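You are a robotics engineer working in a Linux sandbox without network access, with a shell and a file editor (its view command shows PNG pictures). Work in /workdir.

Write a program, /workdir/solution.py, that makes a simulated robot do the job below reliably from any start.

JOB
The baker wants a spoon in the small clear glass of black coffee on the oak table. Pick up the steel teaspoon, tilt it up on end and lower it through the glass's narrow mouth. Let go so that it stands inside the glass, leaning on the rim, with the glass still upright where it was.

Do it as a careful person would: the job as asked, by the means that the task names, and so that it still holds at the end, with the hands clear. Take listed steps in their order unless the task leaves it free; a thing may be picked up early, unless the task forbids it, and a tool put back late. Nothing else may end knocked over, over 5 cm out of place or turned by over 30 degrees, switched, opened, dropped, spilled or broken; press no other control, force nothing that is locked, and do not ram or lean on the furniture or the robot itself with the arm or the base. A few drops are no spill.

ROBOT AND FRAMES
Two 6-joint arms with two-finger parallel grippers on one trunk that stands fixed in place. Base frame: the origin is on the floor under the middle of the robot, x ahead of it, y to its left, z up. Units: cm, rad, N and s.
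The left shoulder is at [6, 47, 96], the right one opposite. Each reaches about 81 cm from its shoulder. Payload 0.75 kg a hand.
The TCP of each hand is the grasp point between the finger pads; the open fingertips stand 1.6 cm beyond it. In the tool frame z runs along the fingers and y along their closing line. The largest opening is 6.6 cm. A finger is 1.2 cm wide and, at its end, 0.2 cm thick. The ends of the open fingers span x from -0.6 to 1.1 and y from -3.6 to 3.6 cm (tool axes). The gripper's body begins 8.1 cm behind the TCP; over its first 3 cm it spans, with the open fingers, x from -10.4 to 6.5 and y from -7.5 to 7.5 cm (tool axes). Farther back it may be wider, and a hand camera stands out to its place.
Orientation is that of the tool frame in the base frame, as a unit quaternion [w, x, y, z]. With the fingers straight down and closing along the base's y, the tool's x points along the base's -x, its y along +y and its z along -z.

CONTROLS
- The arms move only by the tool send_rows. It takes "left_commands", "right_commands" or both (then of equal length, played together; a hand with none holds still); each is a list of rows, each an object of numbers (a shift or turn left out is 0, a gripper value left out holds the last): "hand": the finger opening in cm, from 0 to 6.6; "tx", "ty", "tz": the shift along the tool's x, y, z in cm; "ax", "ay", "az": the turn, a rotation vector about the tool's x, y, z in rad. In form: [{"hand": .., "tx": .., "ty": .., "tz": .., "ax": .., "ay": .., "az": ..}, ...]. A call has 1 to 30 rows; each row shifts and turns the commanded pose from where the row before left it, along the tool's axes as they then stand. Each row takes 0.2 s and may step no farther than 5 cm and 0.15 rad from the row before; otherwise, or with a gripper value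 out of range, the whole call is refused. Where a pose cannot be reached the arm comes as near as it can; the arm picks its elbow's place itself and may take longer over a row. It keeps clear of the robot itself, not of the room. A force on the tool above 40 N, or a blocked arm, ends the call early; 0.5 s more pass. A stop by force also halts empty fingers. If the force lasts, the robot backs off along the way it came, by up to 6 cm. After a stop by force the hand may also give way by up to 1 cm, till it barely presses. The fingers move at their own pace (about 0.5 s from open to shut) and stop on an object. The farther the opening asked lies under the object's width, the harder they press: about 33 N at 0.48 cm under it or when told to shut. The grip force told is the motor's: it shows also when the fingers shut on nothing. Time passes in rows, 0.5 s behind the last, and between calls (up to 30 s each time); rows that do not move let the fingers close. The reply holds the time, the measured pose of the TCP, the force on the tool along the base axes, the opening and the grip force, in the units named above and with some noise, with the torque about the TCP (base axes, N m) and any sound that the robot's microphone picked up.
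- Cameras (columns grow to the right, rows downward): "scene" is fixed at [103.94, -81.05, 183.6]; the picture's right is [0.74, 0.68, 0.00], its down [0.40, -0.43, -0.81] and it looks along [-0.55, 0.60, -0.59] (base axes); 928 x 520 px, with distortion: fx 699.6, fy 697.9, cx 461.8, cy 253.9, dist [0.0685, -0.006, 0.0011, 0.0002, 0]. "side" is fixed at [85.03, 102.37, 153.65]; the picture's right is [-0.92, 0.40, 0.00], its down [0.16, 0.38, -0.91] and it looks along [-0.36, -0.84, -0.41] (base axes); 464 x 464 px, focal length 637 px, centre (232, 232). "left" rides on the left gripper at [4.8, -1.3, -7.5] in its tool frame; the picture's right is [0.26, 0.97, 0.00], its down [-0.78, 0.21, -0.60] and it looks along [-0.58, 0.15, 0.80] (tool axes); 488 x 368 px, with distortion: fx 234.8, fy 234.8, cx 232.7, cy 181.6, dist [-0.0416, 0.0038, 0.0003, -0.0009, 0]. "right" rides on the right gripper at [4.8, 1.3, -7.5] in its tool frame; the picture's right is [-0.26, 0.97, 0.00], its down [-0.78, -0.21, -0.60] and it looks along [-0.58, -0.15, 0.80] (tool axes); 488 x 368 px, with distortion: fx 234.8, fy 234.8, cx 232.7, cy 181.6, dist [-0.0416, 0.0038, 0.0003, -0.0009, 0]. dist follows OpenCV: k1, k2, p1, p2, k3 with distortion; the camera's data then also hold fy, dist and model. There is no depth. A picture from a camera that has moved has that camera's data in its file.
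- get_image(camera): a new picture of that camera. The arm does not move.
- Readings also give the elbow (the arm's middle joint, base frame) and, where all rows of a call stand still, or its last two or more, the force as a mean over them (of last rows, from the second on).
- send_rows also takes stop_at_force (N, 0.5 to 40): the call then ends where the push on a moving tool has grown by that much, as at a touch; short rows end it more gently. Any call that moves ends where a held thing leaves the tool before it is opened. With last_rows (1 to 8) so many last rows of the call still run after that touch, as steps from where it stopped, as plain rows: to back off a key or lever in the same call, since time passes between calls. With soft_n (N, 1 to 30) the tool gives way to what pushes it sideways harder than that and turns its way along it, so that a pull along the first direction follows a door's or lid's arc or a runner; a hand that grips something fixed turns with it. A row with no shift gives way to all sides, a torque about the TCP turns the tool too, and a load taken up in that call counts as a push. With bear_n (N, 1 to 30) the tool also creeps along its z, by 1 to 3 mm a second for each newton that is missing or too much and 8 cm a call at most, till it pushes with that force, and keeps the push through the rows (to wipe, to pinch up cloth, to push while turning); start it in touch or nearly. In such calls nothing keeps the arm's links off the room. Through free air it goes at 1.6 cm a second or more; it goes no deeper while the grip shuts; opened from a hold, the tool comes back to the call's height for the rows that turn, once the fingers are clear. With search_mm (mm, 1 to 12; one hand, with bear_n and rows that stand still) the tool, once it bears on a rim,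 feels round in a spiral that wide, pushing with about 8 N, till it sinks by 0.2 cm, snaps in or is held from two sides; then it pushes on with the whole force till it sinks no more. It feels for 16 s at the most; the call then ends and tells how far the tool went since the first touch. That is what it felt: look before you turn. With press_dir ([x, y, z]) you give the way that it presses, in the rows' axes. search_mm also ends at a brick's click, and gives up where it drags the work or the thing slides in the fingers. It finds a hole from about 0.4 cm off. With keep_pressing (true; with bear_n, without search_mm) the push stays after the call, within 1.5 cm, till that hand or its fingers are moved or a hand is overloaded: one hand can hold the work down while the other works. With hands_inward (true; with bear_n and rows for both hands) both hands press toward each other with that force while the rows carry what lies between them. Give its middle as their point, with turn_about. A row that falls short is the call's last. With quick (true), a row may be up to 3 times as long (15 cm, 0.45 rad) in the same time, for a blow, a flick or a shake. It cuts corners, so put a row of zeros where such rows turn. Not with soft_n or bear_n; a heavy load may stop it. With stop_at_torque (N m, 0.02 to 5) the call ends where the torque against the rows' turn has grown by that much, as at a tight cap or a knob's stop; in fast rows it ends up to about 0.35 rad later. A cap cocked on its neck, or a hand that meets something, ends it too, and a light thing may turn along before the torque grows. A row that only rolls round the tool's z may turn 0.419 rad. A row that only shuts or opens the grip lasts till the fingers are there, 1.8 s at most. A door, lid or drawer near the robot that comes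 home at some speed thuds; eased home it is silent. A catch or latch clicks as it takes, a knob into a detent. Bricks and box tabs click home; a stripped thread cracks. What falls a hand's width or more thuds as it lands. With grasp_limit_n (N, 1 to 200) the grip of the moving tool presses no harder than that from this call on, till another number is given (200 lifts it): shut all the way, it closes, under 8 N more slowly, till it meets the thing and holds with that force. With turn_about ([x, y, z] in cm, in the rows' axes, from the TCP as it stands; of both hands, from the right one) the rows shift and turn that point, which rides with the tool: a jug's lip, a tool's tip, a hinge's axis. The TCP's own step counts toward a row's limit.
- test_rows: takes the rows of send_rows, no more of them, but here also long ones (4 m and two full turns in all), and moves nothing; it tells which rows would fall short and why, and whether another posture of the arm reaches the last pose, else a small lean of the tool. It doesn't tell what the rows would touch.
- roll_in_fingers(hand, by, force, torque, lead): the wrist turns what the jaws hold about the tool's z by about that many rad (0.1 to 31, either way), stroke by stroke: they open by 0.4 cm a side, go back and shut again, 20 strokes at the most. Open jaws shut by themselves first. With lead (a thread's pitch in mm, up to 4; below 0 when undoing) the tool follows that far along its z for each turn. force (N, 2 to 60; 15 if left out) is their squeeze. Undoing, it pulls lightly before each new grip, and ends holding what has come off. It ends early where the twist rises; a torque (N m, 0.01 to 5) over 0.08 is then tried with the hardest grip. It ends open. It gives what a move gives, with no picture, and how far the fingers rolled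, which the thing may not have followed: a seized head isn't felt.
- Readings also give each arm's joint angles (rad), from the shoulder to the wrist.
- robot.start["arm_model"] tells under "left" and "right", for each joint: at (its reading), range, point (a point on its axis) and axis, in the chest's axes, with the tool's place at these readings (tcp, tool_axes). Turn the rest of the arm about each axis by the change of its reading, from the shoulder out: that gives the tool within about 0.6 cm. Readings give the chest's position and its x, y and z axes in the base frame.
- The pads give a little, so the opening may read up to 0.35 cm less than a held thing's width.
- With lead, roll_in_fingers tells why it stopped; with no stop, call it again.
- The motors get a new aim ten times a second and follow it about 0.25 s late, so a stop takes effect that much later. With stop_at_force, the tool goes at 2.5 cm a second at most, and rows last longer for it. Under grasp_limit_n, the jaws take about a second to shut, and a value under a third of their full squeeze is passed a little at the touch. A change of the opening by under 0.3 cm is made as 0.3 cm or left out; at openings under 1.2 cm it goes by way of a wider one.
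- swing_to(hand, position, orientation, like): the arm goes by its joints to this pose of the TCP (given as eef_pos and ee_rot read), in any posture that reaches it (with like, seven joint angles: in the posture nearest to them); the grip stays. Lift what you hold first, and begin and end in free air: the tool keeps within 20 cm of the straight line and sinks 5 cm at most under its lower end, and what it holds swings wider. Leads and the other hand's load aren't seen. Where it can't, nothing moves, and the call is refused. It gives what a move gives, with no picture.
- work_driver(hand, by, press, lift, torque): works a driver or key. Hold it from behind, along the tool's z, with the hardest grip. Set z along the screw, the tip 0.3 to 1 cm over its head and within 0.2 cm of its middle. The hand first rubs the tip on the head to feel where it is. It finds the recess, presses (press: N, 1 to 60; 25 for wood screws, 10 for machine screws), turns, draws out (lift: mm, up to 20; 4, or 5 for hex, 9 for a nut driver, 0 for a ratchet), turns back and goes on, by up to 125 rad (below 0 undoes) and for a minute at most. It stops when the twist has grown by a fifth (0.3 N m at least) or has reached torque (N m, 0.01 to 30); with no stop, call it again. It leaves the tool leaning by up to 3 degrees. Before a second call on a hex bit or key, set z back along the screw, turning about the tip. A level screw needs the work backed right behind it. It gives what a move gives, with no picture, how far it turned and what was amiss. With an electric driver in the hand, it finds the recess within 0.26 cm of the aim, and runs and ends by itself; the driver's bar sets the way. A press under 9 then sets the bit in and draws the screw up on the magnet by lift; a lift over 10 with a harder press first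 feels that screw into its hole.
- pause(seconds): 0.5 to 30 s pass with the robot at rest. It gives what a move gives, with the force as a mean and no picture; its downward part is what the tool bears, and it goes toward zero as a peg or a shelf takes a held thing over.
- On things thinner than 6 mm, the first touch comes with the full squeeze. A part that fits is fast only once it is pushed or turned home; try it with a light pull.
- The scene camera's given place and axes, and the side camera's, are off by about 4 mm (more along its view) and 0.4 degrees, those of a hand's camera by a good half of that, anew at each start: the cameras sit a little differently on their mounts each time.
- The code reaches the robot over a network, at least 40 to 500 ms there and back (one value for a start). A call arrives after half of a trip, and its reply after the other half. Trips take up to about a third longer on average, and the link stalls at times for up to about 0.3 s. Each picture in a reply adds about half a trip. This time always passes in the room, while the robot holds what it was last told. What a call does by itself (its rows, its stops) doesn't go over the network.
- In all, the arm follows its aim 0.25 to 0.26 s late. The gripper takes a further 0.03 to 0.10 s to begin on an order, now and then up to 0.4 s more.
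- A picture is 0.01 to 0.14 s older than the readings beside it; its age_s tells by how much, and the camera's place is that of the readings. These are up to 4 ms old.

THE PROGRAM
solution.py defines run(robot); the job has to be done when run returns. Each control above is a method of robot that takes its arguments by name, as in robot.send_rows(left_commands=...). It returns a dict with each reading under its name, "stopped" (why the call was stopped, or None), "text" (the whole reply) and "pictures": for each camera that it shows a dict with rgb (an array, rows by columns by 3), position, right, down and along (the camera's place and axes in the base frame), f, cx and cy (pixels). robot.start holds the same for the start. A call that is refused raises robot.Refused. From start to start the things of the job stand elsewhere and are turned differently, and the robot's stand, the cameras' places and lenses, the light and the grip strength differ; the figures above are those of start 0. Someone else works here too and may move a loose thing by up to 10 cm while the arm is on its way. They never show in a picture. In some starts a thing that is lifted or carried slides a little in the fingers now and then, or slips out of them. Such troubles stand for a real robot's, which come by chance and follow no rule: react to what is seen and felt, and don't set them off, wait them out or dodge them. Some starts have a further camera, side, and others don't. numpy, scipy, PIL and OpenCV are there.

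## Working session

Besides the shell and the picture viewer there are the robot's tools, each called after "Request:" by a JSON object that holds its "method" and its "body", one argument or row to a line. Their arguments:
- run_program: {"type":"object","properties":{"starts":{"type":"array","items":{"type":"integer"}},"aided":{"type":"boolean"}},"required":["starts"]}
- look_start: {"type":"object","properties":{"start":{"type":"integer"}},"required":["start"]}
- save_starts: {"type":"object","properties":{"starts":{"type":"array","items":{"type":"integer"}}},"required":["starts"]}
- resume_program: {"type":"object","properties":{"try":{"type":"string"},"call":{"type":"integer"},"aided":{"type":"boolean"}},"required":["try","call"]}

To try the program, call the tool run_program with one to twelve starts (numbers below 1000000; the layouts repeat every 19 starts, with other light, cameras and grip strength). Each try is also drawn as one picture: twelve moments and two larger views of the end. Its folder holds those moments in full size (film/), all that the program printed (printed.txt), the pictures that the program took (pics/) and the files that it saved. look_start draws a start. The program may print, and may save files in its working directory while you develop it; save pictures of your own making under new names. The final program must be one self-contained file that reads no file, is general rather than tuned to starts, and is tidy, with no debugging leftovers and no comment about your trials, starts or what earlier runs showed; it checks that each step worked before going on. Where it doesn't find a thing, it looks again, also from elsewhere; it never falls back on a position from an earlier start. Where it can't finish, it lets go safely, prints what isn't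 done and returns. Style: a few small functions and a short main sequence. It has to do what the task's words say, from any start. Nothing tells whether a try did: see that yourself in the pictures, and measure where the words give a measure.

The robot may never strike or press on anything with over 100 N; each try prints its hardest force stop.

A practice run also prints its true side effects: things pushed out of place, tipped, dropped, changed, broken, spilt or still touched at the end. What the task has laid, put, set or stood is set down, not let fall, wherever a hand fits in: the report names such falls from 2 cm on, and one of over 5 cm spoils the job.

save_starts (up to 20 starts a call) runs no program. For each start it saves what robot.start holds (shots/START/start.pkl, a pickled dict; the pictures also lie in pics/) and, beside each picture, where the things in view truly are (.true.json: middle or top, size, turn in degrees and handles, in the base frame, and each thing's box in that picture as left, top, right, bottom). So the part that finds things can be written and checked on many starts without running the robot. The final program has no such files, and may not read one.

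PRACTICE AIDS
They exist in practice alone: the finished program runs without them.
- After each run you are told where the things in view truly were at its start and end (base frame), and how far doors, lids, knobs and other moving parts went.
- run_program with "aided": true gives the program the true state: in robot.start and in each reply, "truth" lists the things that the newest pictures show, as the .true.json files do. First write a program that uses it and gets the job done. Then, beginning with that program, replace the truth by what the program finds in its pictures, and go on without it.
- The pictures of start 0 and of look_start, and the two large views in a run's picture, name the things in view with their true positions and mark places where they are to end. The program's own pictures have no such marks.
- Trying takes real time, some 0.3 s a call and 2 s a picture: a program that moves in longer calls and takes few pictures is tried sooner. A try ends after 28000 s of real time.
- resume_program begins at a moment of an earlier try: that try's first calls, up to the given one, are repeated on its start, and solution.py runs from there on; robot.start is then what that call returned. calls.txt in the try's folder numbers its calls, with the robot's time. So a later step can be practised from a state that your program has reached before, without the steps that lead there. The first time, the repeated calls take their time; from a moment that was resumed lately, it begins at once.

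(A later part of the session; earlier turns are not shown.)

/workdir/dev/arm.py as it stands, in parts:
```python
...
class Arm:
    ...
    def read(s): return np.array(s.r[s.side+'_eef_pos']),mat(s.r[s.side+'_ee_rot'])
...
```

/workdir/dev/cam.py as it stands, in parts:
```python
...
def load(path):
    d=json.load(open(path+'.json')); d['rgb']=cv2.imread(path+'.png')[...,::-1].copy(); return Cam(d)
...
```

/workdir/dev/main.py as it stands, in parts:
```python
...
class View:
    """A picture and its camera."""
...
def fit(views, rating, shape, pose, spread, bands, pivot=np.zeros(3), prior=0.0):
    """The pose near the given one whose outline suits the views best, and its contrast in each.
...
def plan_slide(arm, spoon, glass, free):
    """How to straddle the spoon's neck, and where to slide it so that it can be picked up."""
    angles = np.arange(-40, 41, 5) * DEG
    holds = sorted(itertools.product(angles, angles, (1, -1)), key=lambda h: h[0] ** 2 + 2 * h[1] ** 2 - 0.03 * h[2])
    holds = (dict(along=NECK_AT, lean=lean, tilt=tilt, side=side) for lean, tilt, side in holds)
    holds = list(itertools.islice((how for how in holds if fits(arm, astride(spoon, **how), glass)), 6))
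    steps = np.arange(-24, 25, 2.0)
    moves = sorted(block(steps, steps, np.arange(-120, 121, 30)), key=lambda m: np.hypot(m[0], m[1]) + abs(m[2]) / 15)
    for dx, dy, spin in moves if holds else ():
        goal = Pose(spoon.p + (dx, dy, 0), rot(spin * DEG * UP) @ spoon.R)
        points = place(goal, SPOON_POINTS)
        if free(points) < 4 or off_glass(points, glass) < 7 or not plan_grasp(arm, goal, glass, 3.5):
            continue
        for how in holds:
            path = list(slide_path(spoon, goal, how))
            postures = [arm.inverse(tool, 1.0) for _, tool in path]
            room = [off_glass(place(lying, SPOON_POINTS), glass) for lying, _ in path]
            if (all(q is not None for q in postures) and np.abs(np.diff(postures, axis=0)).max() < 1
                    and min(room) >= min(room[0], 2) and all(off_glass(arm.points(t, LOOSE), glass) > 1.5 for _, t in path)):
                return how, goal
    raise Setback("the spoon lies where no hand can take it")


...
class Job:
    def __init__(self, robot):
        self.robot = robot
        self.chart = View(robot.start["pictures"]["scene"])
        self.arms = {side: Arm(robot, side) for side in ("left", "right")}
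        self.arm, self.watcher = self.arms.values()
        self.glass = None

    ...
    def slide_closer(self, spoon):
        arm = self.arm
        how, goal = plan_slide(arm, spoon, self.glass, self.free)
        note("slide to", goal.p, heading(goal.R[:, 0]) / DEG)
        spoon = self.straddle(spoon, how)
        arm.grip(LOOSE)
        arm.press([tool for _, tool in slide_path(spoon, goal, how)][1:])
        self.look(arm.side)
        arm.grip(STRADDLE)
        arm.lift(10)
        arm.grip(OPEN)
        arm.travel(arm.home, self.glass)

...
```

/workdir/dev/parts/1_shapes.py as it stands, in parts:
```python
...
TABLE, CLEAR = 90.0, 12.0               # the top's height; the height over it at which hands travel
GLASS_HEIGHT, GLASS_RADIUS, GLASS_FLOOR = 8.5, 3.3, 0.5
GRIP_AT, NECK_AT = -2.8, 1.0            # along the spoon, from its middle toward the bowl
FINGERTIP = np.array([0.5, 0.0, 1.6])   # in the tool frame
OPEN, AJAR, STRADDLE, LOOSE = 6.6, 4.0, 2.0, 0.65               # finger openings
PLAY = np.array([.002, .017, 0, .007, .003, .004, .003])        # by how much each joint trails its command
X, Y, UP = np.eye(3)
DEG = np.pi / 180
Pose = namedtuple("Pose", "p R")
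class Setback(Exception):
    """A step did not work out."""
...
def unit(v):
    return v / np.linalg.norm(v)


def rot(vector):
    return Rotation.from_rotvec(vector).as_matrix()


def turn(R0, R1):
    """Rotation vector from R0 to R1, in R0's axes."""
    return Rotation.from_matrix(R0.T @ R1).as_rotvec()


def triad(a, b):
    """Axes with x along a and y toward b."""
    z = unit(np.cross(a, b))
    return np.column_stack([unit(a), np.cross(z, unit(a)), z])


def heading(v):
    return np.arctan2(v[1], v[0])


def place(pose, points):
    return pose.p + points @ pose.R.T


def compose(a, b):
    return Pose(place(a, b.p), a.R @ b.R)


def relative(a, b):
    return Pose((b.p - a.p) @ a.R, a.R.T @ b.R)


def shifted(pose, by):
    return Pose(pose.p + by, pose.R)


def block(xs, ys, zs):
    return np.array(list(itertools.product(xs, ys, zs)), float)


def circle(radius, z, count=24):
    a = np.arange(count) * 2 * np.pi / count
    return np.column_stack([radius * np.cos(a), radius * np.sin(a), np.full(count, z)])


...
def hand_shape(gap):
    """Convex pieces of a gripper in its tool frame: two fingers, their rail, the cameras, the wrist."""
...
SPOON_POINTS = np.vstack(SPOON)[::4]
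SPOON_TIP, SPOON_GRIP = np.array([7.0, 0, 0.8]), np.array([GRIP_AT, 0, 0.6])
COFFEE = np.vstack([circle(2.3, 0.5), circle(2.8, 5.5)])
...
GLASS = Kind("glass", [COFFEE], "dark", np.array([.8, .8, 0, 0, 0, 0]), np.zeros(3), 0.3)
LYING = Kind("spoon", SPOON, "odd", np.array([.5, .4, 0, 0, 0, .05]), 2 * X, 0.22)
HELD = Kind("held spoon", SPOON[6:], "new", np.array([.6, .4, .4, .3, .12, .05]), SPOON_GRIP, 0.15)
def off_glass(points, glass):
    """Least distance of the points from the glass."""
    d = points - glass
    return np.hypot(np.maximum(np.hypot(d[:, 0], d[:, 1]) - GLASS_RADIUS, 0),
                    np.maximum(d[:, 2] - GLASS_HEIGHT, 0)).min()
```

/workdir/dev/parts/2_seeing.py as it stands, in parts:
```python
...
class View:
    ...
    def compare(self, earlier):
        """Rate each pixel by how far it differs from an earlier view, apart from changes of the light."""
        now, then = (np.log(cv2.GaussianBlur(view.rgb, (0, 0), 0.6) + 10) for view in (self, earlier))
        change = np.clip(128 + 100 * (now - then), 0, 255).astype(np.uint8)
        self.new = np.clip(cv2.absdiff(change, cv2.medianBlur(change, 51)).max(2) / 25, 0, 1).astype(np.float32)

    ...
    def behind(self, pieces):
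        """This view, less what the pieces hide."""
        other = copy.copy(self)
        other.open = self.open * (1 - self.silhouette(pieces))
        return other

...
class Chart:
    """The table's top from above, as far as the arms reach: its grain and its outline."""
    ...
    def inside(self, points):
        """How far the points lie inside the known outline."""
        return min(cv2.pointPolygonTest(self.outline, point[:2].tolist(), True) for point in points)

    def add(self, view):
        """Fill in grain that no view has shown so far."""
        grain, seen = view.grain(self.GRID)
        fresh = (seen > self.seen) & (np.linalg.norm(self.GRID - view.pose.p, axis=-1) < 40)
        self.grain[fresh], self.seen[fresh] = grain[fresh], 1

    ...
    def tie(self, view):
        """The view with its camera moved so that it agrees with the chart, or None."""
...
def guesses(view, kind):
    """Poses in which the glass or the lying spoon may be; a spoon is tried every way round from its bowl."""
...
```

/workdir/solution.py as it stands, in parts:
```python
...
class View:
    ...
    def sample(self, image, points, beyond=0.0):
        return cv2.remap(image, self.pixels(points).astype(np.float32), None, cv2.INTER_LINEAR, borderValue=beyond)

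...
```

```bash
cd /workdir; cat > dev/parts/3_moving.py <<'E'
# ---------------------------------------------------------------- moving

class Arm:
    """One arm: its kinematics, its readings, how far the hand truly lies from them, and its load."""

    def __init__(self, robot, side):
        self.robot, self.side, self.reply = robot, side, robot.start
        model = robot.start["arm_model"][side]
        shoulder, elbow, wrist = np.array(model["point"])[[1, 3, 5]]
        self.shoulder = shoulder + robot.start["chest position"]
        self.upper, self.fore, self.hand = np.linalg.norm(np.diff([shoulder, elbow, wrist, model["tcp"]], axis=0), axis=1)
        self.crook = np.arctan2((elbow - shoulder) @ np.cross(model["axis"][1], UP), (elbow - shoulder)[2]) - model["at"][1]
        self.sense, self.limits = np.sign(model["axis"][0][2]), np.array(model["range"])
        self.offset, self.twist, self.lag = np.zeros(3), np.eye(3), np.zeros(7)
        self.mount = relative(self.pose, View(robot.start["pictures"][side]).pose)
        self.home, self.load = self.q, None

    @property
    def gap(self):
        return self.reply[self.side + "_finger_gap"]

    @property
    def pose(self):
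        R = Rotation.from_quat(self.reply[self.side + "_ee_rot"], scalar_first=True).as_matrix()
        return Pose(self.reply[self.side + "_eef_pos"] + self.offset, self.twist @ R)

    @property
    def q(self):
        return self.inverse(self.pose)

    def correct(self, camera):
        """Take the hand to be where its camera is found to be."""
        R = camera.R @ self.mount.R.T
        self.offset, self.twist = self.offset + camera.p - R @ self.mount.p - self.pose.p, R @ self.pose.R.T @ self.twist

    def forward(self, q):
        waist = rot(self.sense * q[0] * UP)
        upper, fore = waist @ rot((q[1] + self.crook) * Y), waist @ rot((q[1] + q[3]) * Y)
        R = fore @ Rotation.from_euler("ZYZ", [self.sense * q[4], q[5], self.sense * q[6]]).as_matrix()
        p = self.shoulder + self.upper * upper[:, 2] + self.fore * fore[:, 2] + self.hand * R[:, 2]
        return Pose(p + self.offset, self.twist @ R)

    def wrist(self, pose):
        """From the shoulder to the wrist."""
        return pose.p - self.offset - self.hand * pose.R[:, 2] @ self.twist - self.shoulder

    def inverse(self, pose):
        wrist = self.wrist(pose)
        a, b, d = self.upper, self.fore, min(np.linalg.norm(wrist), self.upper + self.fore - 0.1)
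        upper = np.arccos(unit(wrist)[2]) - np.arccos((a * a + d * d - b * b) / (2 * a * d))
        fore = upper + np.arccos((d * d - a * a - b * b) / (2 * a * b))
        W = (self.twist @ rot(heading(wrist) * UP) @ rot(fore * Y)).T @ pose.R
        return np.array([self.sense * heading(wrist), upper - self.crook, 0, fore - upper + self.crook,
                         self.sense * heading(W[:, 2]), np.arccos(np.clip(W[2, 2], -1, 1)),
                         self.sense * np.arctan2(W[2, 1], -W[2, 0])])

    def reaches(self, pose, spare=1.5):
        """Is the pose within reach and within the joints' limits, with something to spare?"""
        if not 20 < np.linalg.norm(self.wrist(pose)) < self.upper + self.fore - spare:
            return False
        q = self.inverse(pose)
        return q[5] > 0.3 and np.delete(np.minimum(q - self.limits[:, 0], self.limits[:, 1] - q), 2).min() > 0.08 * spare

    def points(self, pose, gap=OPEN):
        """Points on the hand and on what it holds."""
        return place(pose, np.vstack(hand_shape(gap) + ([place(self.load, SPOON_POINTS)] if self.load else [])))

    def raised(self, q, height):
        """The posture with all of the hand and its load at least so high over the table, by the shoulder alone."""
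        for _ in range(4):
            pose = self.forward(q)
            lack = max(TABLE + height - self.points(pose, self.gap)[:, 2].min(), 0)
            q = q - np.eye(7)[1] * lack / np.linalg.norm(pose.p - self.shoulder)
        return q

    def send(self, rows, **options):
        for i in range(0, len(rows), 30):
            self.reply = self.robot.send_rows(**{self.side + "_commands": rows[i:i + 30]}, **options)
            note("     ", self.side, self.reply["time_s"], self.pose.p, self.gap, self.reply[self.side + "_ft_force"], self.reply["stopped"] or "")
            if self.load and self.gap < 0.05:
                self.load = None
                raise Setback("the spoon slipped out of the fingers")
            if self.reply["stopped"]:
                raise Setback(f"the {self.side} arm was stopped: {self.reply['stopped']}")

    def follow(self, path, step=2.5, **options):
        """Send the hand through poses, in rows of at most this step."""
        rows = []
        for a, b in zip([self.pose] + path, path):
            w = turn(a.R, b.R)
            n = int(max(np.linalg.norm(b.p - a.p) / step, np.linalg.norm(w) / 0.12)) + 1
            for i in range(n):
                values = np.r_[(b.p - a.p) @ a.R @ rot(w * i / n), w] / n
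                rows.append(dict(zip(("tx", "ty", "tz", "ax", "ay", "az"), values.tolist())))
            self.lag = np.clip(self.lag + self.inverse(b) - self.inverse(a), -PLAY, PLAY)
        self.send(rows, **options)

    def move(self, goal, within=0.25, step=2.5):
        """Go straight to a pose, taking up the joints' play first, and make good what is left undone."""
        for _ in range(4):
            if np.linalg.norm(goal.p - self.pose.p) < within and np.linalg.norm(turn(self.pose.R, goal.R)) < 2 * DEG:
                return
            q = self.inverse(goal)
            lead = np.clip(self.lag + 6 * (q - self.q), -PLAY, PLAY) - self.lag
            note("      to", goal.p)
            self.follow([self.forward(self.q + lead), self.forward(q + lead)], step)
        if np.linalg.norm(goal.p - self.pose.p) > within + 1:
            raise Setback(f"the {self.side} hand did not get where it was sent")

    def travel(self, q):
        """Go to a posture by the joints, keeping above the things on the table."""
        q = self.raised(q, CLEAR)
        if np.abs(q - self.q).max() > 0.05:
            note("   travel", self.side, q)
            self.follow([self.forward(self.raised(self.q + (q - self.q) * t, CLEAR)) for t in np.linspace(0, 1, 13)], 3.5)
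            self.move(self.forward(q), 1.0)

    def lift(self):
        """Rise to the height of travel."""
        self.move(self.forward(self.raised(self.q, CLEAR)), 1.0)

    def grip(self, gap):
        self.send([{"hand": gap}])

    def press(self, path=None):
        """Follow a path, or stay, with the fingertips bearing lightly on the table."""
        self.follow(path or [self.pose] * 5, 1.0, bear_n=3, press_dir=(-UP @ self.pose.R).tolist())


E
cat > dev/parts/4_planning.py <<'E'
# ---------------------------------------------------------------- planning

Hold = namedtuple("Hold", "along lean tilt skew side")


def astride(spoon, hold):
    """The tool's pose with its fingertips on the table either side of the handle.

    It points toward the bowl by lean and sideways by tilt; side 1 has the camera over the handle's end."""
    R = (rot((heading(spoon.R[:, 0]) + hold.skew * DEG) * UP) @ rot(hold.tilt * DEG * X) @ rot(-hold.lean * DEG * Y)
         @ np.diag([-hold.side, hold.side, -1]))
    p = place(spoon, hold.along * X) - R @ FINGERTIP
    p[2] = TABLE - (np.vstack(hand_shape(LOOSE)[:2]) @ R[2]).min()
    return Pose(p, R)


def fits(arm, pose, glass, spare=1.5):
    """Can the hand come down to this pose, clear of the glass and with its body clear of the table?"""
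    return (arm.reaches(pose, spare) and arm.reaches(shifted(pose, 3 * UP), spare)
            and off_glass(arm.points(pose, STRADDLE), glass) > spare
            and place(pose, np.vstack(hand_shape(OPEN)[2:]))[:, 2].min() > TABLE + 2)


def plan_entry(arm, held, glass):
    """The tool's pose with the held spoon just over the glass's floor, leaning away from the hand, or None."""
    tip, grip, plans = place(held, SPOON_TIP), place(held, SPOON_GRIP), []
    for lean, aside in itertools.product((12, 17, 8, 22, 3), (25, -25, 15, -15, 35, -35)):
        ahead = rot((heading(glass - arm.shoulder) + aside * DEG) * UP)[:, 0]
        R = triad(-UP - np.tan(lean * DEG) * ahead, ahead) @ triad(tip - grip, UP).T
        pose = Pose(glass + (GLASS_FLOOR + 0.4) * UP - 0.04 * lean * ahead - R @ tip, R)
        ends, hand = (pose, shifted(pose, HIGH * UP)), place(pose, np.vstack(hand_shape(AJAR)))
        if all(map(arm.reaches, ends)) and hand[:, 2].min() > TABLE + 2.5 and off_glass(hand, glass) > 0.8:
            low, high = map(arm.inverse, ends)
            plans.append((abs(lean - 13) / 5 + abs(aside) / 50 + abs(high[6] - arm.q[6]) / 4 + 0.4 / min(low[5], high[5]), pose))
    return min(plans, key=lambda plan: plan[0])[1] if plans else None


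def plan_pinch(arm, spoon, glass, spare=1.5):
    """A level hold on the handle's edges from which the spoon can be stood in the glass, or None."""
    for skew, lean in itertools.product((0, 9, -9), (12, 7, 17, 2, 22)):
        hold = Hold(GRIP_AT, lean, 0, skew, 1)
        pose = astride(spoon, hold)
        if fits(arm, pose, glass, spare) and plan_entry(arm, relative(pose, spoon), glass):
            return hold
    return None


def slide_path(spoon, goal, hold):
    """Poses of the spoon and of the tool, which comes upright on the way."""
    for t in np.linspace(0, 1, 7):
        lying = Pose(spoon.p + (goal.p - spoon.p) * t, spoon.R @ rot(turn(spoon.R, goal.R) * t))
        yield lying, astride(lying, hold._replace(lean=hold.lean * (1 - t), tilt=hold.tilt * (1 - t)))


def slides(arm, spoon, goal, hold, glass):
    """Does the arm follow this slide smoothly, with the hand and the spoon keeping off the glass?"""
    lying, tools = zip(*slide_path(spoon, goal, hold))
    room = [off_glass(place(pose, SPOON_POINTS), glass) for pose in lying]
    return (min(room) >= min(room[0], 2)
            and all(arm.reaches(tool, 1.0) and off_glass(arm.points(tool, LOOSE), glass) > 1.5 for tool in tools)
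            and np.abs(np.diff([arm.inverse(tool) for tool in tools], axis=0)).max() < 1)


def plan_slide(arm, spoon, glass, chart):
    """How to straddle the spoon's neck, and the nearest place to slide it to where it can be pinched."""
    angles, steps = np.arange(-45, 46, 5), np.arange(-24, 25, 2)
    holds = (Hold(NECK_AT, lean, tilt, 0, side) for lean, tilt, side in itertools.product(angles, angles, (1, -1)))
    holds = sorted(holds, key=lambda hold: hold.lean ** 2 + 2 * hold.tilt ** 2 - 100 * hold.side)
    holds = list(itertools.islice((hold for hold in holds if fits(arm, astride(spoon, hold), glass)), 8))
    moves = sorted(block(steps, steps, np.arange(-120, 121, 30)), key=lambda m: np.hypot(m[0], m[1]) + abs(m[2]) / 15)
    for spare, (dx, dy, spin) in itertools.product((3.5, 2.2), moves if holds else ()):
        goal = Pose(spoon.p + (dx, dy, 0), rot(spin * DEG * UP) @ spoon.R)
        points = place(goal, block((-7, 0, 7), (0,), (0,)))
        if chart.inside(points) > spare and off_glass(points, glass) > 2 * spare and plan_pinch(arm, goal, glass, spare):
            for hold in holds:
                if slides(arm, spoon, goal, hold, glass):
                    return hold, goal
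    raise Setback("the spoon lies where no hand can take it")


def plan_view(arm, target, downs):
    """A posture in which the hand's camera sees the target, past the fingers and so steeply down, or None."""
    sight = arm.mount.R @ (0, -0.3, 1)
    for distance, down, aside in itertools.product((30, 34, 38, 44), downs, (0, 15, -15)):
        look = rot((heading(target - arm.shoulder) + aside * DEG) * UP) @ rot(down * DEG * Y) @ X
        R = triad(look, -UP) @ triad(sight, X).T
        if arm.reaches(pose := Pose(target - distance * look - R @ arm.mount.p, R)):
            return arm.inverse(pose)
    return None


E
cat > dev/parts/5_job.py <<'E'
# ---------------------------------------------------------------- the job

class Job:
    def __init__(self, robot):
        self.robot = robot
        self.chart = Chart(View(robot.start["pictures"]["scene"]))
        self.arm, self.watcher = Arm(robot, "left"), Arm(robot, "right")
        self.glass = self.spoon = self.pinch = self.backdrops = None

    def view(self, arm=None):
        """A new view from the scene camera, or from a hand, whose pose it corrects."""
        camera = arm.side if arm else "scene"
        view = View(self.robot.get_image(camera=camera)["pictures"][camera])
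        if arm:
            view.pose = compose(arm.pose, arm.mount)
            if tied := self.chart.tie(view):
                view = tied
                arm.correct(view.pose)
                self.chart.add(view)
        note_view(self, camera, view)
        return view.behind([place(a.pose, piece) for a in (self.arm, self.watcher)
                            for piece in hand_shape(a.gap)[:2 if a is arm else None]])

    def find(self, kind, scout, around, hidden_by=()):
        """Look for the glass or the lying spoon, from one place after another."""
        views, shoulders = [], np.array([self.arm.shoulder, self.watcher.shoulder])
        for spot in [None, around, *(around + circle(14, 0, 6))]:
            if spot is not None:
                if (posture := plan_view(scout, spot, (70, 55))) is None:
                    continue
                scout.travel(posture)
            views += [view.behind(hidden_by) for view in (self.view(), self.view(scout))]
            found = [fit(views, kind, pose) for view in views[-2:] for pose in guesses(view, kind)
                     if self.chart.inside([pose.p]) > -15 and np.linalg.norm(pose.p - shoulders, axis=1).min() < 82]
            pose, score = max(found, key=lambda f: f[1], default=(None, 0))
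            note("find", kind.name, pose and pose.p, pose and heading(pose.R[:, 0]) / DEG, np.sort([f[1] for f in found])[::-1][:4])
            if score > kind.least:
                return pose
        raise Setback(f"the {kind.name} was not found")

    def track(self, kind, near, views):
        pose, score = fit(views, kind, near)
        note("  track", kind.name, pose.p - near.p, turn(near.R, pose.R) / DEG, score)
        if score < kind.least:
            raise Setback(f"the {kind.name} is not where it was")
        return pose

    def check_glass(self):
        """Make sure that the glass has stayed; gives the views of it."""
        views = [self.view(), self.view(self.watcher)]
        self.glass = self.track(GLASS, Pose(self.glass, np.eye(3)), views).p
        return views

    def find_glass(self):
        self.glass = self.find(GLASS, self.watcher, self.chart.middle if self.glass is None else self.glass).p

    def find_spoon(self):
        """Find the spoon on the table, and give the work to the arm nearer to it."""
        around = self.glass if self.spoon is None else self.spoon.p
        self.spoon = self.find(LYING, self.arm, around, [self.glass + COFFEE])
        if np.linalg.norm(self.spoon.p - self.watcher.shoulder) < np.linalg.norm(self.spoon.p - self.arm.shoulder) - 2:
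            self.arm.travel(self.arm.home)
            self.arm, self.watcher = self.watcher, self.arm

    def watch_glass(self):
        posture = plan_view(self.watcher, self.glass + 10 * UP, (36, 30, 24))
        if posture is not None:
            self.watcher.travel(posture)

    def straddle(self, hold):
        """Bring the fingertips down on the table either side of the handle, looking twice on the way."""
        arm = self.arm
        note("straddle", hold)
        arm.travel(arm.inverse(shifted(astride(self.spoon, hold), 3 * UP)))
        for gap, height in ((AJAR, 3.5), (STRADDLE, 1.0)):
            view = self.view(arm)
            self.check_glass()
            self.spoon = self.track(LYING, self.spoon, [view.behind([self.glass + COFFEE])])
            goal = astride(self.spoon, hold)
            if not fits(arm, goal, self.glass, 0.3):
                raise Setback("the hand cannot come down on the spoon as planned")
            arm.grip(gap)
            arm.move(shifted(goal, height * UP), 0.15 + 0.1 * height)
        arm.move(shifted(goal, 0.3 * UP), 0.4)
        arm.press()
        note("down", arm.pose.p - goal.p, turn(goal.R, arm.pose.R) / DEG)

    def slide_closer(self):
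        hold, goal = plan_slide(self.arm, self.spoon, self.glass, self.chart)
        note("slide to", goal.p, heading(goal.R[:, 0]) / DEG)
        self.straddle(hold)
        self.arm.grip(LOOSE)
        self.arm.press([tool for _, tool in slide_path(self.spoon, goal, hold)][1:])
        self.spoon = goal
        self.draw_back()

    def pick_up(self, hold):
        arm = self.arm
        self.straddle(hold)
        arm.grip(0.0)
        if not 0.05 < arm.gap < 1.2:
            raise Setback("the fingers did not close on the handle")
        held = relative(arm.pose, self.spoon)
        arm.load, self.pinch = shifted(held, -place(held, SPOON_GRIP)[1] * Y), arm.pose
        arm.lift()

    def sight_load(self):
        """See where the held spoon truly is, whichever way it has rolled, and where the hand has to take it."""
        arm, views = self.arm, self.check_glass()
        for view, backdrop in zip(views, self.backdrops):
            view.compare(backdrop)
        was = compose(arm.pose, arm.load)
        rolled = [rot(quarters * np.pi / 2 * unit(SPOON_TIP - SPOON_GRIP)) for quarters in range(4)]
        found = [fit(views, HELD, compose(was, Pose(SPOON_GRIP - R @ SPOON_GRIP, R))) for R in rolled]
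        spoon, score = max(found, key=lambda f: f[1] + 0.05 * (f is found[0]))
        note("load", np.array([f[1] for f in found]), "tip", place(spoon, SPOON_TIP), "by", place(spoon, SPOON_TIP) - place(was, SPOON_TIP), turn(was.R, spoon.R) / DEG)
        note_state(self, views, was, spoon)
        if score < HELD.least:
            raise Setback("the held spoon was not seen over the glass")
        arm.load = relative(arm.pose, spoon)
        return self.entry()

    def entry(self):
        pose = plan_entry(self.arm, self.arm.load, self.glass)
        if pose is None:
            self.put_down()
            raise Setback("the spoon cannot be stood in the glass as it is held")
        return pose

    def line_up(self, entry, height):
        """Hold the spoon over the middle of the mouth; gives the hand's pose at the end of the way down."""
        arm = self.arm
        for _ in range(4):
            arm.move(shifted(entry, height * UP))
            entry = self.sight_load()
            if np.linalg.norm(turn(arm.pose.R, entry.R)) < 8 * DEG:
                tip = place(arm.load, SPOON_TIP)
                entry = Pose(place(entry, tip) - arm.pose.R @ tip, arm.pose.R)
                if np.linalg.norm((entry.p - arm.pose.p)[:2]) < 0.7:
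                    return entry
        raise Setback("the spoon did not line up with the glass")

    def stand_in_glass(self):
        arm, entry = self.arm, self.entry()
        arm.travel(arm.inverse(shifted(entry, HIGH * UP)))
        self.view(arm)
        self.backdrops = self.check_glass()
        entry = self.line_up(self.entry(), GLASS_HEIGHT + 3)
        entry = self.line_up(entry, GLASS_HEIGHT + 0.7)
        note("entry", entry.p)
        for height in (6.0, 3.0, 1.0, 0.0):
            arm.move(shifted(entry, height * UP), 0.35, 1.2)
        self.view()
        arm.load = None
        arm.grip(AJAR)
        self.draw_back()
        arm.travel(arm.home)

    def spoon_stands(self):
        """Has the spoon come to lean on the rim since the glass was last seen empty?"""
        if not self.backdrops:
            return False
        views = self.check_glass()
        for view, backdrop in zip(views, self.backdrops):
            view.compare(backdrop)
        note_state(self, views, None, None)
        return True

    def put_down(self):
        """Lay the spoon back where it was picked up."""
        arm = self.arm
        arm.travel(arm.inverse(self.pinch))
        arm.move(shifted(self.pinch, 1.0 * UP), 0.5, 1.2)
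        arm.press()
        arm.load = None

    def draw_back(self):
        """Take the hand up and away: a held spoon rises straight, an empty hand backs off along its fingers."""
        arm = self.arm
        if arm.load:
            lack = TABLE + CLEAR - arm.points(arm.pose)[:, 2].min()
            return arm.move(shifted(arm.pose, max(lack, 0) * UP), 1.0)
        if arm.gap < STRADDLE - 0.3:
            arm.grip(STRADDLE)
        if arm.pose.p[2] < TABLE + 2 * CLEAR:
            arm.move(shifted(arm.pose, -6 * arm.pose.R[:, 2] + UP), 1.0)
        arm.lift()
        arm.grip(OPEN)


def run(robot):
    job = Job(robot)
    for _ in range(8):
        try:
            job.find_glass()
            job.watch_glass()
            if job.arm.load:
                job.stand_in_glass()
                if job.spoon_stands():
                    break
                continue
            job.find_spoon()
            if hold := plan_pinch(job.arm, job.spoon, job.glass):
                job.pick_up(hold)
            else:
                job.slide_closer()
        except Setback as why:
            print("SETBACK", why)
            job.draw_back()
    job.watcher.travel(job.watcher.home)
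E
sed -i 's/^GRIP_AT, NECK_AT/HIGH = GLASS_HEIGHT + 9                 # how far over its last place the spoon first waits\nGRIP_AT, NECK_AT/' dev/parts/1_shapes.py
cat > dev/shim.py <<'E'


# ---- development shim
import pickle as _pickle
np.set_printoptions(precision=2, suppress=True, linewidth=200)
_STATES = []; _TRUTH = {}; _LOG = []; _VIEWS = []
def note(*a):
    _LOG.append(' '.join(str(round(float(x), 2) if isinstance(x, (float, np.floating)) else x) for x in a))
_print = print
def print(*a):
    _print(*a); note('PRINT', *a)
def note_view(job, camera, view):
    _VIEWS.append(dict(camera=camera, n=view.number, pose=tuple(view.pose), truth=dict(_TRUTH), glass=job.glass,
                       arms={a.side: (tuple(a.pose), a.gap, a.load and tuple(a.load)) for a in (job.arm, job.watcher)}))
    note('   view', camera, view.number)
def note_state(job, views, was, spoon):
    _STATES.append(dict(views=[v.number for v in views], backdrops=[v.number for v in job.backdrops], was=was and tuple(was), spoon=spoon and tuple(spoon),
                        tool=tuple(job.arm.pose), gap=job.arm.gap, glass=job.glass, truth=dict(_TRUTH)))
class _Spy:
    def __init__(s, robot): s.r = robot; s.start = robot.start; s.Refused = robot.Refused; s.last = {}
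    def __getattr__(s, name):
        def call(**k):
            r = getattr(s.r, name)(**k)
            if name == 'get_image':
                for t in r.get('truth') or []:
                    _TRUTH[t['name']] = t
                    key = (t.get('centre'), t.get('yaw'), t.get('tilt'))
                    if t['name'] in ('teaspoon', 'coffee glass') and s.last.get(t['name']) != key:
                        note('   TRUTH', t['name'], *key, t['foot_top_z']); s.last[t['name']] = key
            return r
        return call
_run, _init, _PICS = run, View.__init__, []
def _view_init(self, picture):
    _init(self, picture); self.number = len(_PICS); _PICS.append(picture)
View.__init__ = _view_init
def run(robot):
    try:
        _run(_Spy(robot))
    finally:
        _pickle.dump(dict(pics=_PICS, views=_VIEWS, states=_STATES), open('data.pkl', 'wb'))
        open('log.txt', 'w').write('\n'.join(_LOG))
E
cat > dev/mk.sh <<'E'
cat /workdir/dev/parts/*.py > /workdir/dev/main.py; cat /workdir/dev/main.py /workdir/dev/shim.py > /workdir/solution.py
E
sh dev/mk.sh
cat > dev/t4.py <<'E'
import pickle,sys,json,time,types,numpy as np,cv2
sys.path.insert(0,'/workdir')
from solution import *
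for s in range(19):
    st=pickle.load(open(f'shots/{s}/start.pkl','rb'))
    T={t['name']:t for t in json.load(open(f'shots/{s}/pics/000_scene.true.json'))['things']}
    J=Job(types.SimpleNamespace(start=st)); t0=time.time()
    g=np.r_[T['coffee glass']['centre'][:2],90]; sp=Pose(np.r_[T['teaspoon']['centre'][:2],90],rot(T['teaspoon']['yaw']*DEG*UP))
    h=plan_pinch(J.arm,sp,g); out=f'{s} {sp.p[:2]} {T["teaspoon"]["yaw"]} g {g[:2]} watch {plan_view(J.watcher,g+10*UP,(36,30,24)) is not None} look {sum(plan_view(J.arm,x,(70,55)) is not None for x in g+circle(14,0,6))} '
    if h: out+=f'pinch {tuple(map(float,h))}'
    else:
        try:
            h,goal=plan_slide(J.arm,sp,g,J.chart); out+=f'slide {tuple(map(float,h))} by {(goal.p-sp.p)[:2]} {turn(sp.R,goal.R)[2]/DEG:.0f}'
        except Setback as e: out+=str(e)
    print(out,f'{time.time()-t0:.1f}s')
E
python dev/t4.py
```

```text
0 [63.4 13.6] 57.0 g [48.9 -2.6] watch True look 3 slide (1.0, 0.0, -30.0, 0.0, 1.0) by [-8.  8.] 0 0.9s
1 [57.7 18.1] 70.0 g [58.8 -0.6] watch True look 2 the spoon lies where no hand can take it 95.3s
2 [63.3 13.9] 129.0 g [61.2  2.2] watch True look 2 the spoon lies where no hand can take it 74.7s
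3 [58.1 23.5] 159.0 g [60.4 -1.1] watch True look 2 the spoon lies where no hand can take it 31.4s
4 [59.3 17.2] 23.0 g [56.9 -4.9] watch True look 2 the spoon lies where no hand can take it 51.0s
5 [53.2 30.2] -134.0 g [54.1 -3. ] watch True look 2 pinch (-2.8, 12.0, 0.0, 0.0, 1.0) 0.0s
6 [56.3 22.1] -30.0 g [49.4  1.7] watch True look 3 pinch (-2.8, 12.0, 0.0, 0.0, 1.0) 0.0s
7 [62.4 20.2] -59.0 g [56.4 -0.1] watch True look 2 pinch (-2.8, 17.0, 0.0, 0.0, 1.0) 0.0s
8 [57.6 12.7] 134.0 g [44.9  0.5] watch True look 3 slide (1.0, -15.0, 0.0, 0.0, 1.0) by [-4.  4.] -90 0.5s
9 [61.6 15.1] -31.0 g [54.   2.8] watch True look 3 pinch (-2.8, 17.0, 0.0, 0.0, 1.0) 0.0s
10 [55.7 19.7] 85.0 g [57.1  0.4] watch True look 2 slide (1.0, -5.0, 0.0, 0.0, 1.0) by [-2.  0.] -30 0.0s
11 [55.7 23.2] -37.0 g [57.5  4.2] watch True look 2 pinch (-2.8, 12.0, 0.0, 0.0, 1.0) 0.0s
12 [59.6 16.5] -146.0 g [49.9 -0.9] watch True look 3 slide (1.0, -10.0, 10.0, 0.0, 1.0) by [-6.  4.] 30 0.5s
13 [59.3 21. ] 161.0 g [49.4  6.5] watch True look 4 slide (1.0, -10.0, 0.0, 0.0, -1.0) by [-8.  2.] 30 0.4s
14 [50.2  9.9] -141.0 g [55.1 -6. ] watch True look 2 the spoon lies where no hand can take it 0.7s
15 [62.8 20.2] -47.0 g [47.3  4.2] watch True look 4 pinch (-2.8, 17.0, 0.0, 0.0, 1.0) 0.0s
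16 [47.6 20.2] -32.0 g [62.3  6.2] watch True look 2 pinch (-2.8, 12.0, 0.0, 0.0, 1.0) 0.0s
17 [59.  23.2] 110.0 g [56.5 -1.2] watch True look 2 slide (1.0, -5.0, 0.0, 0.0, 1.0) by [-2.  0.] -60 0.1s
18 [53.8 14.1] 51.0 g [61.9  7.3] watch True look 2 slide (1.0, 10.0, -5.0, 0.0, 1.0) by [-2.  2.] 0 0.0s
```

```bash
cd /workdir; python - <<'E'
import re
def sub(f,a,b,n=1):
    p=f'/workdir/dev/parts/{f}.py'; s=open(p).read(); assert a in s,(f,a); open(p,'w').write(s.replace(a,b))
sub('1_shapes','HIGH = GLASS_HEIGHT + 9                 # how far over its last place the spoon first waits\n','HOVER = GLASS_HEIGHT + 2.5              # how far over its last place the spoon is lined up\n')
sub('4_planning','shifted(pose, HIGH * UP)','shifted(pose, HOVER * UP)')
sub('5_job','arm.travel(arm.inverse(shifted(entry, HIGH * UP)))','arm.travel(arm.raised(arm.inverse(shifted(entry, HOVER * UP)), HOVER + 7))')
sub('5_job','self.line_up(self.entry(), GLASS_HEIGHT + 3)','self.line_up(self.entry(), HOVER)')
sub('5_job','(70, 55))','(70, 55, 40))')
E
cat > dev/ed.py <<'E'
def sub(f,a,b):
    p=f'/workdir/dev/parts/{f}.py'; s=open(p).read(); assert s.count(a)==1,(f,s.count(a),a); open(p,'w').write(s.replace(a,b))
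E
sh dev/mk.sh; sed -i 's/(70,55)/(70,55,40)/' dev/t4.py; python dev/t4.py | cut -d' ' -f1,8-
```

```text
0 watch True look 6 slide (1.0, 0.0, -30.0, 0.0, 1.0) by [-8.  8.] 0 1.1s
1 watch True look 5 slide (1.0, 0.0, -10.0, 0.0, 1.0) by [-2.  2.] -30 0.1s
2 2.2] watch True look 5 slide (1.0, -20.0, -15.0, 0.0, 1.0) by [-8.  6.] -90 0.8s
3 watch True look 4 slide (1.0, -5.0, 0.0, 0.0, -1.0) by [0. 0.] -120 0.1s
4 watch True look 5 pinch (-2.8, 17.0, 0.0, 0.0, 1.0) 0.0s
5 ] watch True look 6 pinch (-2.8, 12.0, 0.0, 0.0, 1.0) 0.0s
6 1.7] watch True look 6 pinch (-2.8, 12.0, 0.0, 0.0, 1.0) 0.0s
7 watch True look 6 pinch (-2.8, 17.0, 0.0, 0.0, 1.0) 0.0s
8 0.5] watch True look 6 slide (1.0, -15.0, 0.0, 0.0, 1.0) by [-4.  4.] -90 0.5s
9  2.8] watch True look 6 pinch (-2.8, 17.0, 0.0, 0.0, 1.0) 0.0s
10 0.4] watch True look 6 slide (1.0, -5.0, 0.0, 0.0, 1.0) by [-2.  0.] -30 0.1s
11 4.2] watch True look 6 pinch (-2.8, 12.0, 0.0, 0.0, 1.0) 0.0s
12 watch True look 6 slide (1.0, -10.0, 10.0, 0.0, 1.0) by [-6.  4.] 30 0.6s
13  6.5] watch True look 6 slide (1.0, -10.0, 0.0, 0.0, -1.0) by [-8.  2.] 30 0.5s
14 -6. ] watch True look 5 the spoon lies where no hand can take it 0.9s
15 4.2] watch True look 6 pinch (-2.8, 17.0, 0.0, 0.0, 1.0) 0.0s
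16 6.2] watch True look 6 pinch (-2.8, 12.0, 0.0, 0.0, 1.0) 0.0s
17 -1.2] watch True look 5 slide (1.0, -5.0, 0.0, 0.0, 1.0) by [-2.  0.] -60 0.1s
18 7.3] watch True look 6 slide (1.0, 10.0, -5.0, 0.0, 1.0) by [-2.  2.] 0 0.0s
```

```bash
cd /workdir; python - <<'E'
import sys; sys.path.insert(0,'dev')
from ed import sub
sub('2_seeing','''        self.outline = (self.GRID[0, 0, :2] + self.STEP * cv2.convexHull(top)[:, 0]).astype(np.float32)
        self.middle = self.GRID[bare > 0].mean(0)
''','''        corners = self.GRID[tuple(cv2.approxPolyDP(cv2.convexHull(top), 5, True)[:, 0, ::-1].T)]
        self.middle, self.edges = corners.mean(0), []
        for a, b in zip(corners, np.roll(corners, -1, 0)):
            outward = unit(np.cross(b - a, UP))
            in_picture = view.sample(view.open, np.linspace(a, b, 5)[None] + 2 * outward).mean() > 0.5
            self.edges.append((a if in_picture and np.linalg.norm(b - a) > 10 else a + 12 * outward, outward))
''')
sub('2_seeing','''        """How far the points lie inside the known outline."""
        return min(cv2.pointPolygonTest(self.outline, point[:2].tolist(), True) for point in points)
''','''        """How far the points lie inside the edges; the top is taken to go on a little past the picture."""
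        return min(((corner - points) @ outward).min() for corner, outward in self.edges)
''')
sub('2_seeing','its grain and its outline','its grain and its edges')
sub('5_job','self.chart.inside([pose.p]) > -15','self.chart.inside(pose.p) > -10')
E
sh dev/mk.sh; python dev/t4.py | cut -d' ' -f1,11- | grep -v pinch
cat > dev/t7.py <<'E'
import pickle,sys,numpy as np,cv2
from PIL import Image
sys.path.insert(0,'/workdir')
import solution as S
tiles=[]
for s in range(20):
    st=pickle.load(open(f'shots/{s}/start.pkl','rb'))
    V=S.View(st['pictures']['scene']); C=S.Chart(V); grid=C.GRID[::3,::3]
    im=V.sample(V.rgb,grid)
    d=np.min([(c-grid)@o for c,o in C.edges],0)
    im[np.abs(d)<0.35]=(0,255,255)
    tiles.append(im.astype(np.uint8))
Image.fromarray(np.vstack([np.hstack(tiles[i:i+10]) for i in range(0,20,10)])).save('/tmp/a.png')
E
python dev/t7.py
```

```text
0 6 slide (1.0, 0.0, -30.0, 0.0, 1.0) by [-8.  8.] 0 1.1s
1 5 slide (1.0, 0.0, -10.0, 0.0, 1.0) by [-2.  2.] -30 0.1s
2 look 5 slide (1.0, -20.0, -15.0, 0.0, 1.0) by [-8.  6.] -90 0.8s
3 4 slide (1.0, -5.0, 0.0, 0.0, -1.0) by [0. 0.] -120 0.1s
8 look 6 slide (1.0, -15.0, 0.0, 0.0, 1.0) by [-4.  4.] -90 0.5s
10 look 6 slide (1.0, -5.0, 0.0, 0.0, 1.0) by [-2.  0.] -30 0.1s
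12 6 slide (1.0, -10.0, 10.0, 0.0, 1.0) by [-6.  4.] 30 0.6s
13 True look 6 slide (1.0, -10.0, 0.0, 0.0, -1.0) by [-8.  2.] 30 0.5s
14 True look 5 the spoon lies where no hand can take it 2.1s
17 look 5 slide (1.0, -5.0, 0.0, 0.0, 1.0) by [-2.  0.] -60 0.1s
18 look 6 slide (1.0, 10.0, -5.0, 0.0, 1.0) by [-2.  2.] 0 0.0s
```

View /tmp/a.png

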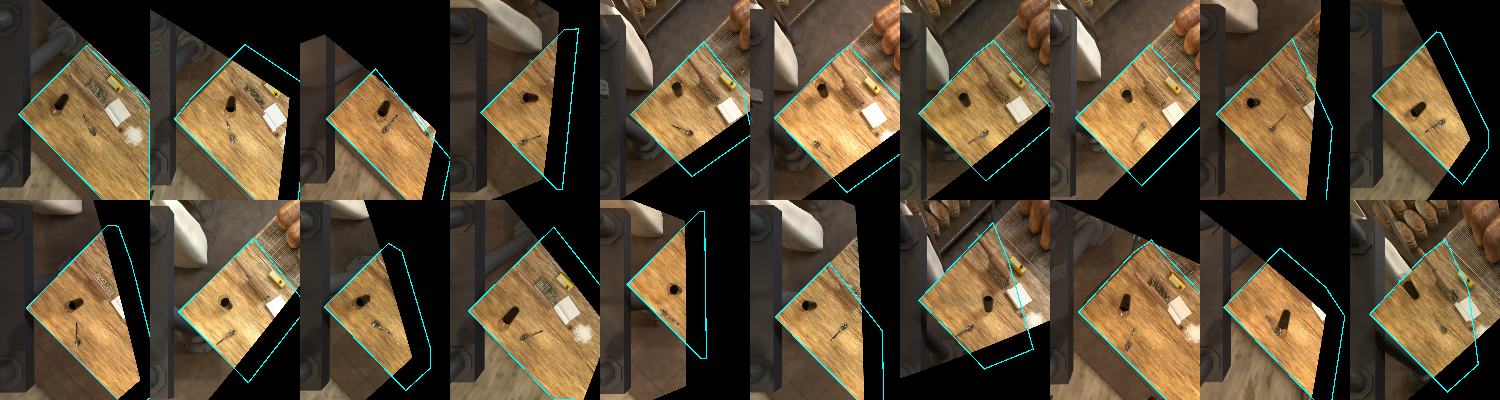

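```bash
cd /workdir; cat > /tmp/d.py <<'E'
import pickle,sys,json,time,types,numpy as np,cv2
sys.path.insert(0,'/workdir')
from solution import *
s=14
st=pickle.load(open(f'shots/{s}/start.pkl','rb'))
T={t['name']:t for t in json.load(open(f'shots/{s}/pics/000_scene.true.json'))['things']}
J=Job(types.SimpleNamespace(start=st)); arm=J.arm
g=np.r_[T['coffee glass']['centre'][:2],90]; sp=Pose(np.r_[T['teaspoon']['centre'][:2],90],rot(T['teaspoon']['yaw']*DEG*UP))
print(T['teaspoon']['centre'],g,arm.shoulder,arm.upper,arm.fore,arm.hand,arm.limits.T)
print([round(float((c-arm.shoulder)@o),1) for c,o in J.chart.edges])
print([(l,t,sd) for l in range(-20,21,5) for t in range(-20,21,5) for sd in (1,-1) if fits(arm,astride(sp,Hold(1,l,t,0,sd)),g)][:10])
for lean in (2,12,22):
    p=astride(sp,Hold(GRIP_AT,lean,0,0,1)); print(lean,plan_entry(arm,relative(p,sp),g) is not None)
for yaw in range(-180,180,30):
    R=rot(yaw*DEG*UP); print(yaw,sum(1 for dx in range(-12,13,2) for dy in range(-12,13,2) if (lambda q: J.chart.inside(place(q,block((-7,0,7),(0,),(0,))))>2.2 and off_glass(place(q,block((-7,0,7),(0,),(0,))),g)>4.4 and plan_pinch(arm,q,g,2.2))(Pose(sp.p+(dx,dy,0),R))),end='; ')
E
python /tmp/d.py
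```

```text
[50.2, 9.9, 90.7] [55.1 -6.  90. ] [ 6.   47.01 96.  ] 30.58861389471579 30.000528328681153 19.971326946399934 [[-3.05 -1.82  0.    0.03 -3.05 -1.83 -3.05]
 [ 3.05  1.22  0.    3.11  3.05  2.2   3.05]]
[67.7, -12.4, -54.2, -18.0, 25.8, 100.4]
[(-20, 5, 1), (-20, 5, -1), (-20, 10, 1), (-20, 10, -1), (-20, 15, 1), (-20, 15, -1), (-20, 20, 1), (-20, 20, -1), (-15, 5, 1), (-15, 5, -1)]
2 True
12 True
22 TrueTraceback (most recent call last):
  File "/tmp/d.py", line 15, in <module>
    R=rot(yaw*DEG*UP); print(yaw,sum(1 for dx in range(-12,13,2) for dy in range(-12,13,2) if (lambda q: J.chart.inside(place(q,block((-7,0,7),(0,),(0,))))>2.2 and off_glass(place(q,block((-7,0,7),(0,),(0,))),g)>4.4 and plan_pinch(arm,q,g,2.2))(Pose(sp.p+(dx,dy,0),R))),end='; ')
                       ~~~~~^^^^^^^^^^^^^^^^^^^^^^^^^^^^^^^^^^^^^^^^^^^^^^^^^^^^^^^^^^^^^^^^^^^^^^^^^^^^^^^^^^^^^^^^^^^^^^^^^^^^^^^^^^^^^^^^^^^^^^^^^^^^^^^^^^^^^^^^^^^^^^^^^^^^^^^^^^^^^^^^^^^^^^^^^^^^^^^^^^^^^^^^^^^^^^^^^^^^^^^^^^^^^^^^^^^^^^^^^^^^^^^^^^^^^^^^^^^^^^^^^^^^^^^^^^^
TypeError: print() got an unexpected keyword argument 'end'
```

```bash
cd /workdir; sed -i "s/,end='; ')/)/" /tmp/d.py; python /tmp/d.py | tail -12 | tr '\n' ';'
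```

```text
-180 0;-150 0;-120 4;-90 3;-60 4;-30 9;0 14;30 6;60 0;90 0;120 0;150 0;
```

```bash
cd /workdir; cat >> /tmp/d.py <<'E'
print()
angles, steps = np.arange(-45, 46, 5), np.arange(-24, 25, 2)
holds = (Hold(NECK_AT, lean, tilt, 0, side) for lean, tilt, side in itertools.product(angles, angles, (1, -1)))
holds = sorted(holds, key=lambda hold: hold.lean ** 2 + 2 * hold.tilt ** 2 - 100 * hold.side)
holds = list(itertools.islice((hold for hold in holds if fits(arm, astride(sp, hold), g)), 8)); print([tuple(map(int,h)) for h in holds])
moves = sorted(block(steps, steps, np.arange(-120, 121, 30)), key=lambda m: np.hypot(m[0], m[1]) + abs(m[2]) / 15)
n=0
for dx,dy,spin in moves:
    goal = Pose(sp.p + (dx, dy, 0), rot(spin * DEG * UP) @ sp.R); points = place(goal, block((-7, 0, 7), (0,), (0,)))
    if J.chart.inside(points) > 2.2 and off_glass(points, g) > 4.4 and plan_pinch(arm, goal, g, 2.2):
        lying,tools=zip(*slide_path(sp,goal,holds[0])); print(dx,dy,spin,np.array([np.linalg.norm(arm.wrist(t)) for t in tools]),[int(arm.reaches(t,1)) for t in tools]); n+=1
        if n>6: break
E
python /tmp/d.py | tail -8
```

```text
[(1, 0, 5, 0, 1), (1, -5, 5, 0, 1), (1, 5, 5, 0, 1), (1, -10, 5, 0, 1), (1, 0, 10, 0, 1), (1, -5, 10, 0, 1), (1, 5, 10, 0, 1), (1, 0, 5, 0, -1)]
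-2.0 -6.0 30.0 [57.72 58.54 59.39 60.26 61.15 62.04 62.92] [1, 1, 1, 0, 0, 0, 0]
-4.0 -8.0 30.0 [57.72 58.52 59.37 60.27 61.19 62.13 63.08] [1, 1, 1, 0, 0, 0, 0]
6.0 -4.0 90.0 [57.72 59.54 61.43 63.32 65.11 66.74 68.16] [1, 1, 0, 0, 0, 0, 0]
4.0 -4.0 120.0 [57.72 59.44 61.27 63.03 64.57 65.78 66.61] [1, 1, 0, 0, 0, 0, 0]
-6.0 -10.0 30.0 [57.72 58.5  59.37 60.3  61.29 62.31 63.36] [1, 1, 1, 0, 0, 0, 0]
8.0 -2.0 90.0 [57.72 59.57 61.49 63.42 65.27 66.97 68.48] [1, 1, 0, 0, 0, 0, 0]
2.0 -6.0 120.0 [57.72 59.42 61.23 62.97 64.48 65.65 66.43] [1, 1, 0, 0, 0, 0, 0]
```

```bash
cd /workdir; python - <<'E'
import sys,re; sys.path.insert(0,'dev')
from ed import sub
p='/workdir/dev/parts/4_planning.py'; s=open(p).read()
a=s.index('def slide_path'); b=s.index('def plan_slide')
s=s[:a]+'''def slide_path(arm, spoon, goal, hold, lean, glass):
    """The tool's poses on a slide that ends level, with this lean; None unless all keeps off the glass and in reach."""
    path, room = [], min(off_glass(place(spoon, SPOON_POINTS), glass), 2)
    for t in np.linspace(0, 1, 7)[1:]:
        lying = Pose(spoon.p + (goal.p - spoon.p) * t, spoon.R @ rot(turn(spoon.R, goal.R) * t))
        path.append(astride(lying, hold._replace(lean=hold.lean + (lean - hold.lean) * t, tilt=hold.tilt * (1 - t))))
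        if not fits(arm, path[-1], glass, 1.0) or off_glass(place(lying, SPOON_POINTS), glass) < room:
            return None
    return path if np.abs(np.diff([arm.inverse(pose) for pose in path], axis=0)).max() < 1 else None


'''+s[b:]
open(p,'w').write(s)
sub('4_planning','''            for hold in holds:
                if slides(arm, spoon, goal, hold, glass):
                    return hold, goal
''','''            for lean, hold in itertools.product((0, 12, 24, 36), holds):
                if path := slide_path(arm, spoon, goal, hold, lean, glass):
                    return hold, path
''')
sub('4_planning','''How to straddle the spoon's neck, and the nearest place to slide it to where it can be pinched.''','''How to straddle the spoon's neck, and a short slide to a place where it can be pinched.''')
sub('5_job','''        hold, goal = plan_slide(self.arm, self.spoon, self.glass, self.chart)
        note("slide to", goal.p, heading(goal.R[:, 0]) / DEG)
''','''        hold, path = plan_slide(self.arm, self.spoon, self.glass, self.chart)
        note("slide to", path[-1].p)
''')
sub('5_job','''        self.arm.press([tool for _, tool in slide_path(self.spoon, goal, hold)][1:])
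        self.spoon = goal
''','''        self.arm.press(path)
''')
E
sh dev/mk.sh; sed -i 's/h,goal=plan_slide(J.arm,sp,g,J.chart); out+=.*/h,path=plan_slide(J.arm,sp,g,J.chart); a=astride(sp,h); out+=f"slide {tuple(map(float,h))} by {(path[-1].p-a.p)[:2]} {turn(a.R,path[-1].R)\/DEG}"/' dev/t4.py; python dev/t4.py | cut -d' ' -f1,11- | grep -v pinch
```

```text
0 6 slide (1.0, 10.0, -30.0, 0.0, 1.0) by [-1.5  0.5] [-2.13 -7.51 64.36] 0.2s
1 5 slide (1.0, 0.0, -10.0, 0.0, 1.0) by [-1.37 -0.76] [-6.6  -9.08 30.81] 0.1s
2 look 5 slide (1.0, -25.0, 0.0, 0.0, 1.0) by [-10.89   7.83] [ -6.54 -24.42  29.52] 1.0s
3 4 slide (1.0, -5.0, -10.0, 0.0, -1.0) by [0.84 0.15] [ -1.27  -0.14 119.49] 0.2s
8 look 6 slide (1.0, -15.0, 0.0, 0.0, 1.0) by [-9.05  4.09] [ -3.93 -14.65  29.83] 0.7s
10 look 6 slide (1.0, -5.0, 0.0, 0.0, 1.0) by [-1.28 -0.4 ] [-1.31 -4.89 29.98] 0.0s
12 6 slide (1.0, 0.0, 15.0, 0.0, 1.0) by [-2.44  1.34] [  7.29  -2.99 -60.69] 0.4s
13 True look 6 slide (1.0, -10.0, 0.0, 0.0, -1.0) by [-7.75  1.65] [ -2.62   9.77 -29.92] 0.5s
14 True look 5 slide (1.0, 0.0, 10.0, 0.0, 1.0) by [-0.83 -5.71] [  0.05 -32.46 -31.91] 0.7s
17 look 5 slide (1.0, 0.0, -5.0, 0.0, 1.0) by [-0.61 -0.48] [ 1.76 -8.26 60.16] 0.1s
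18 look 6 slide (1.0, 10.0, -5.0, 0.0, 1.0) by [-1.71  2.13] [-4.99  9.99  0.44] 0.0s
```

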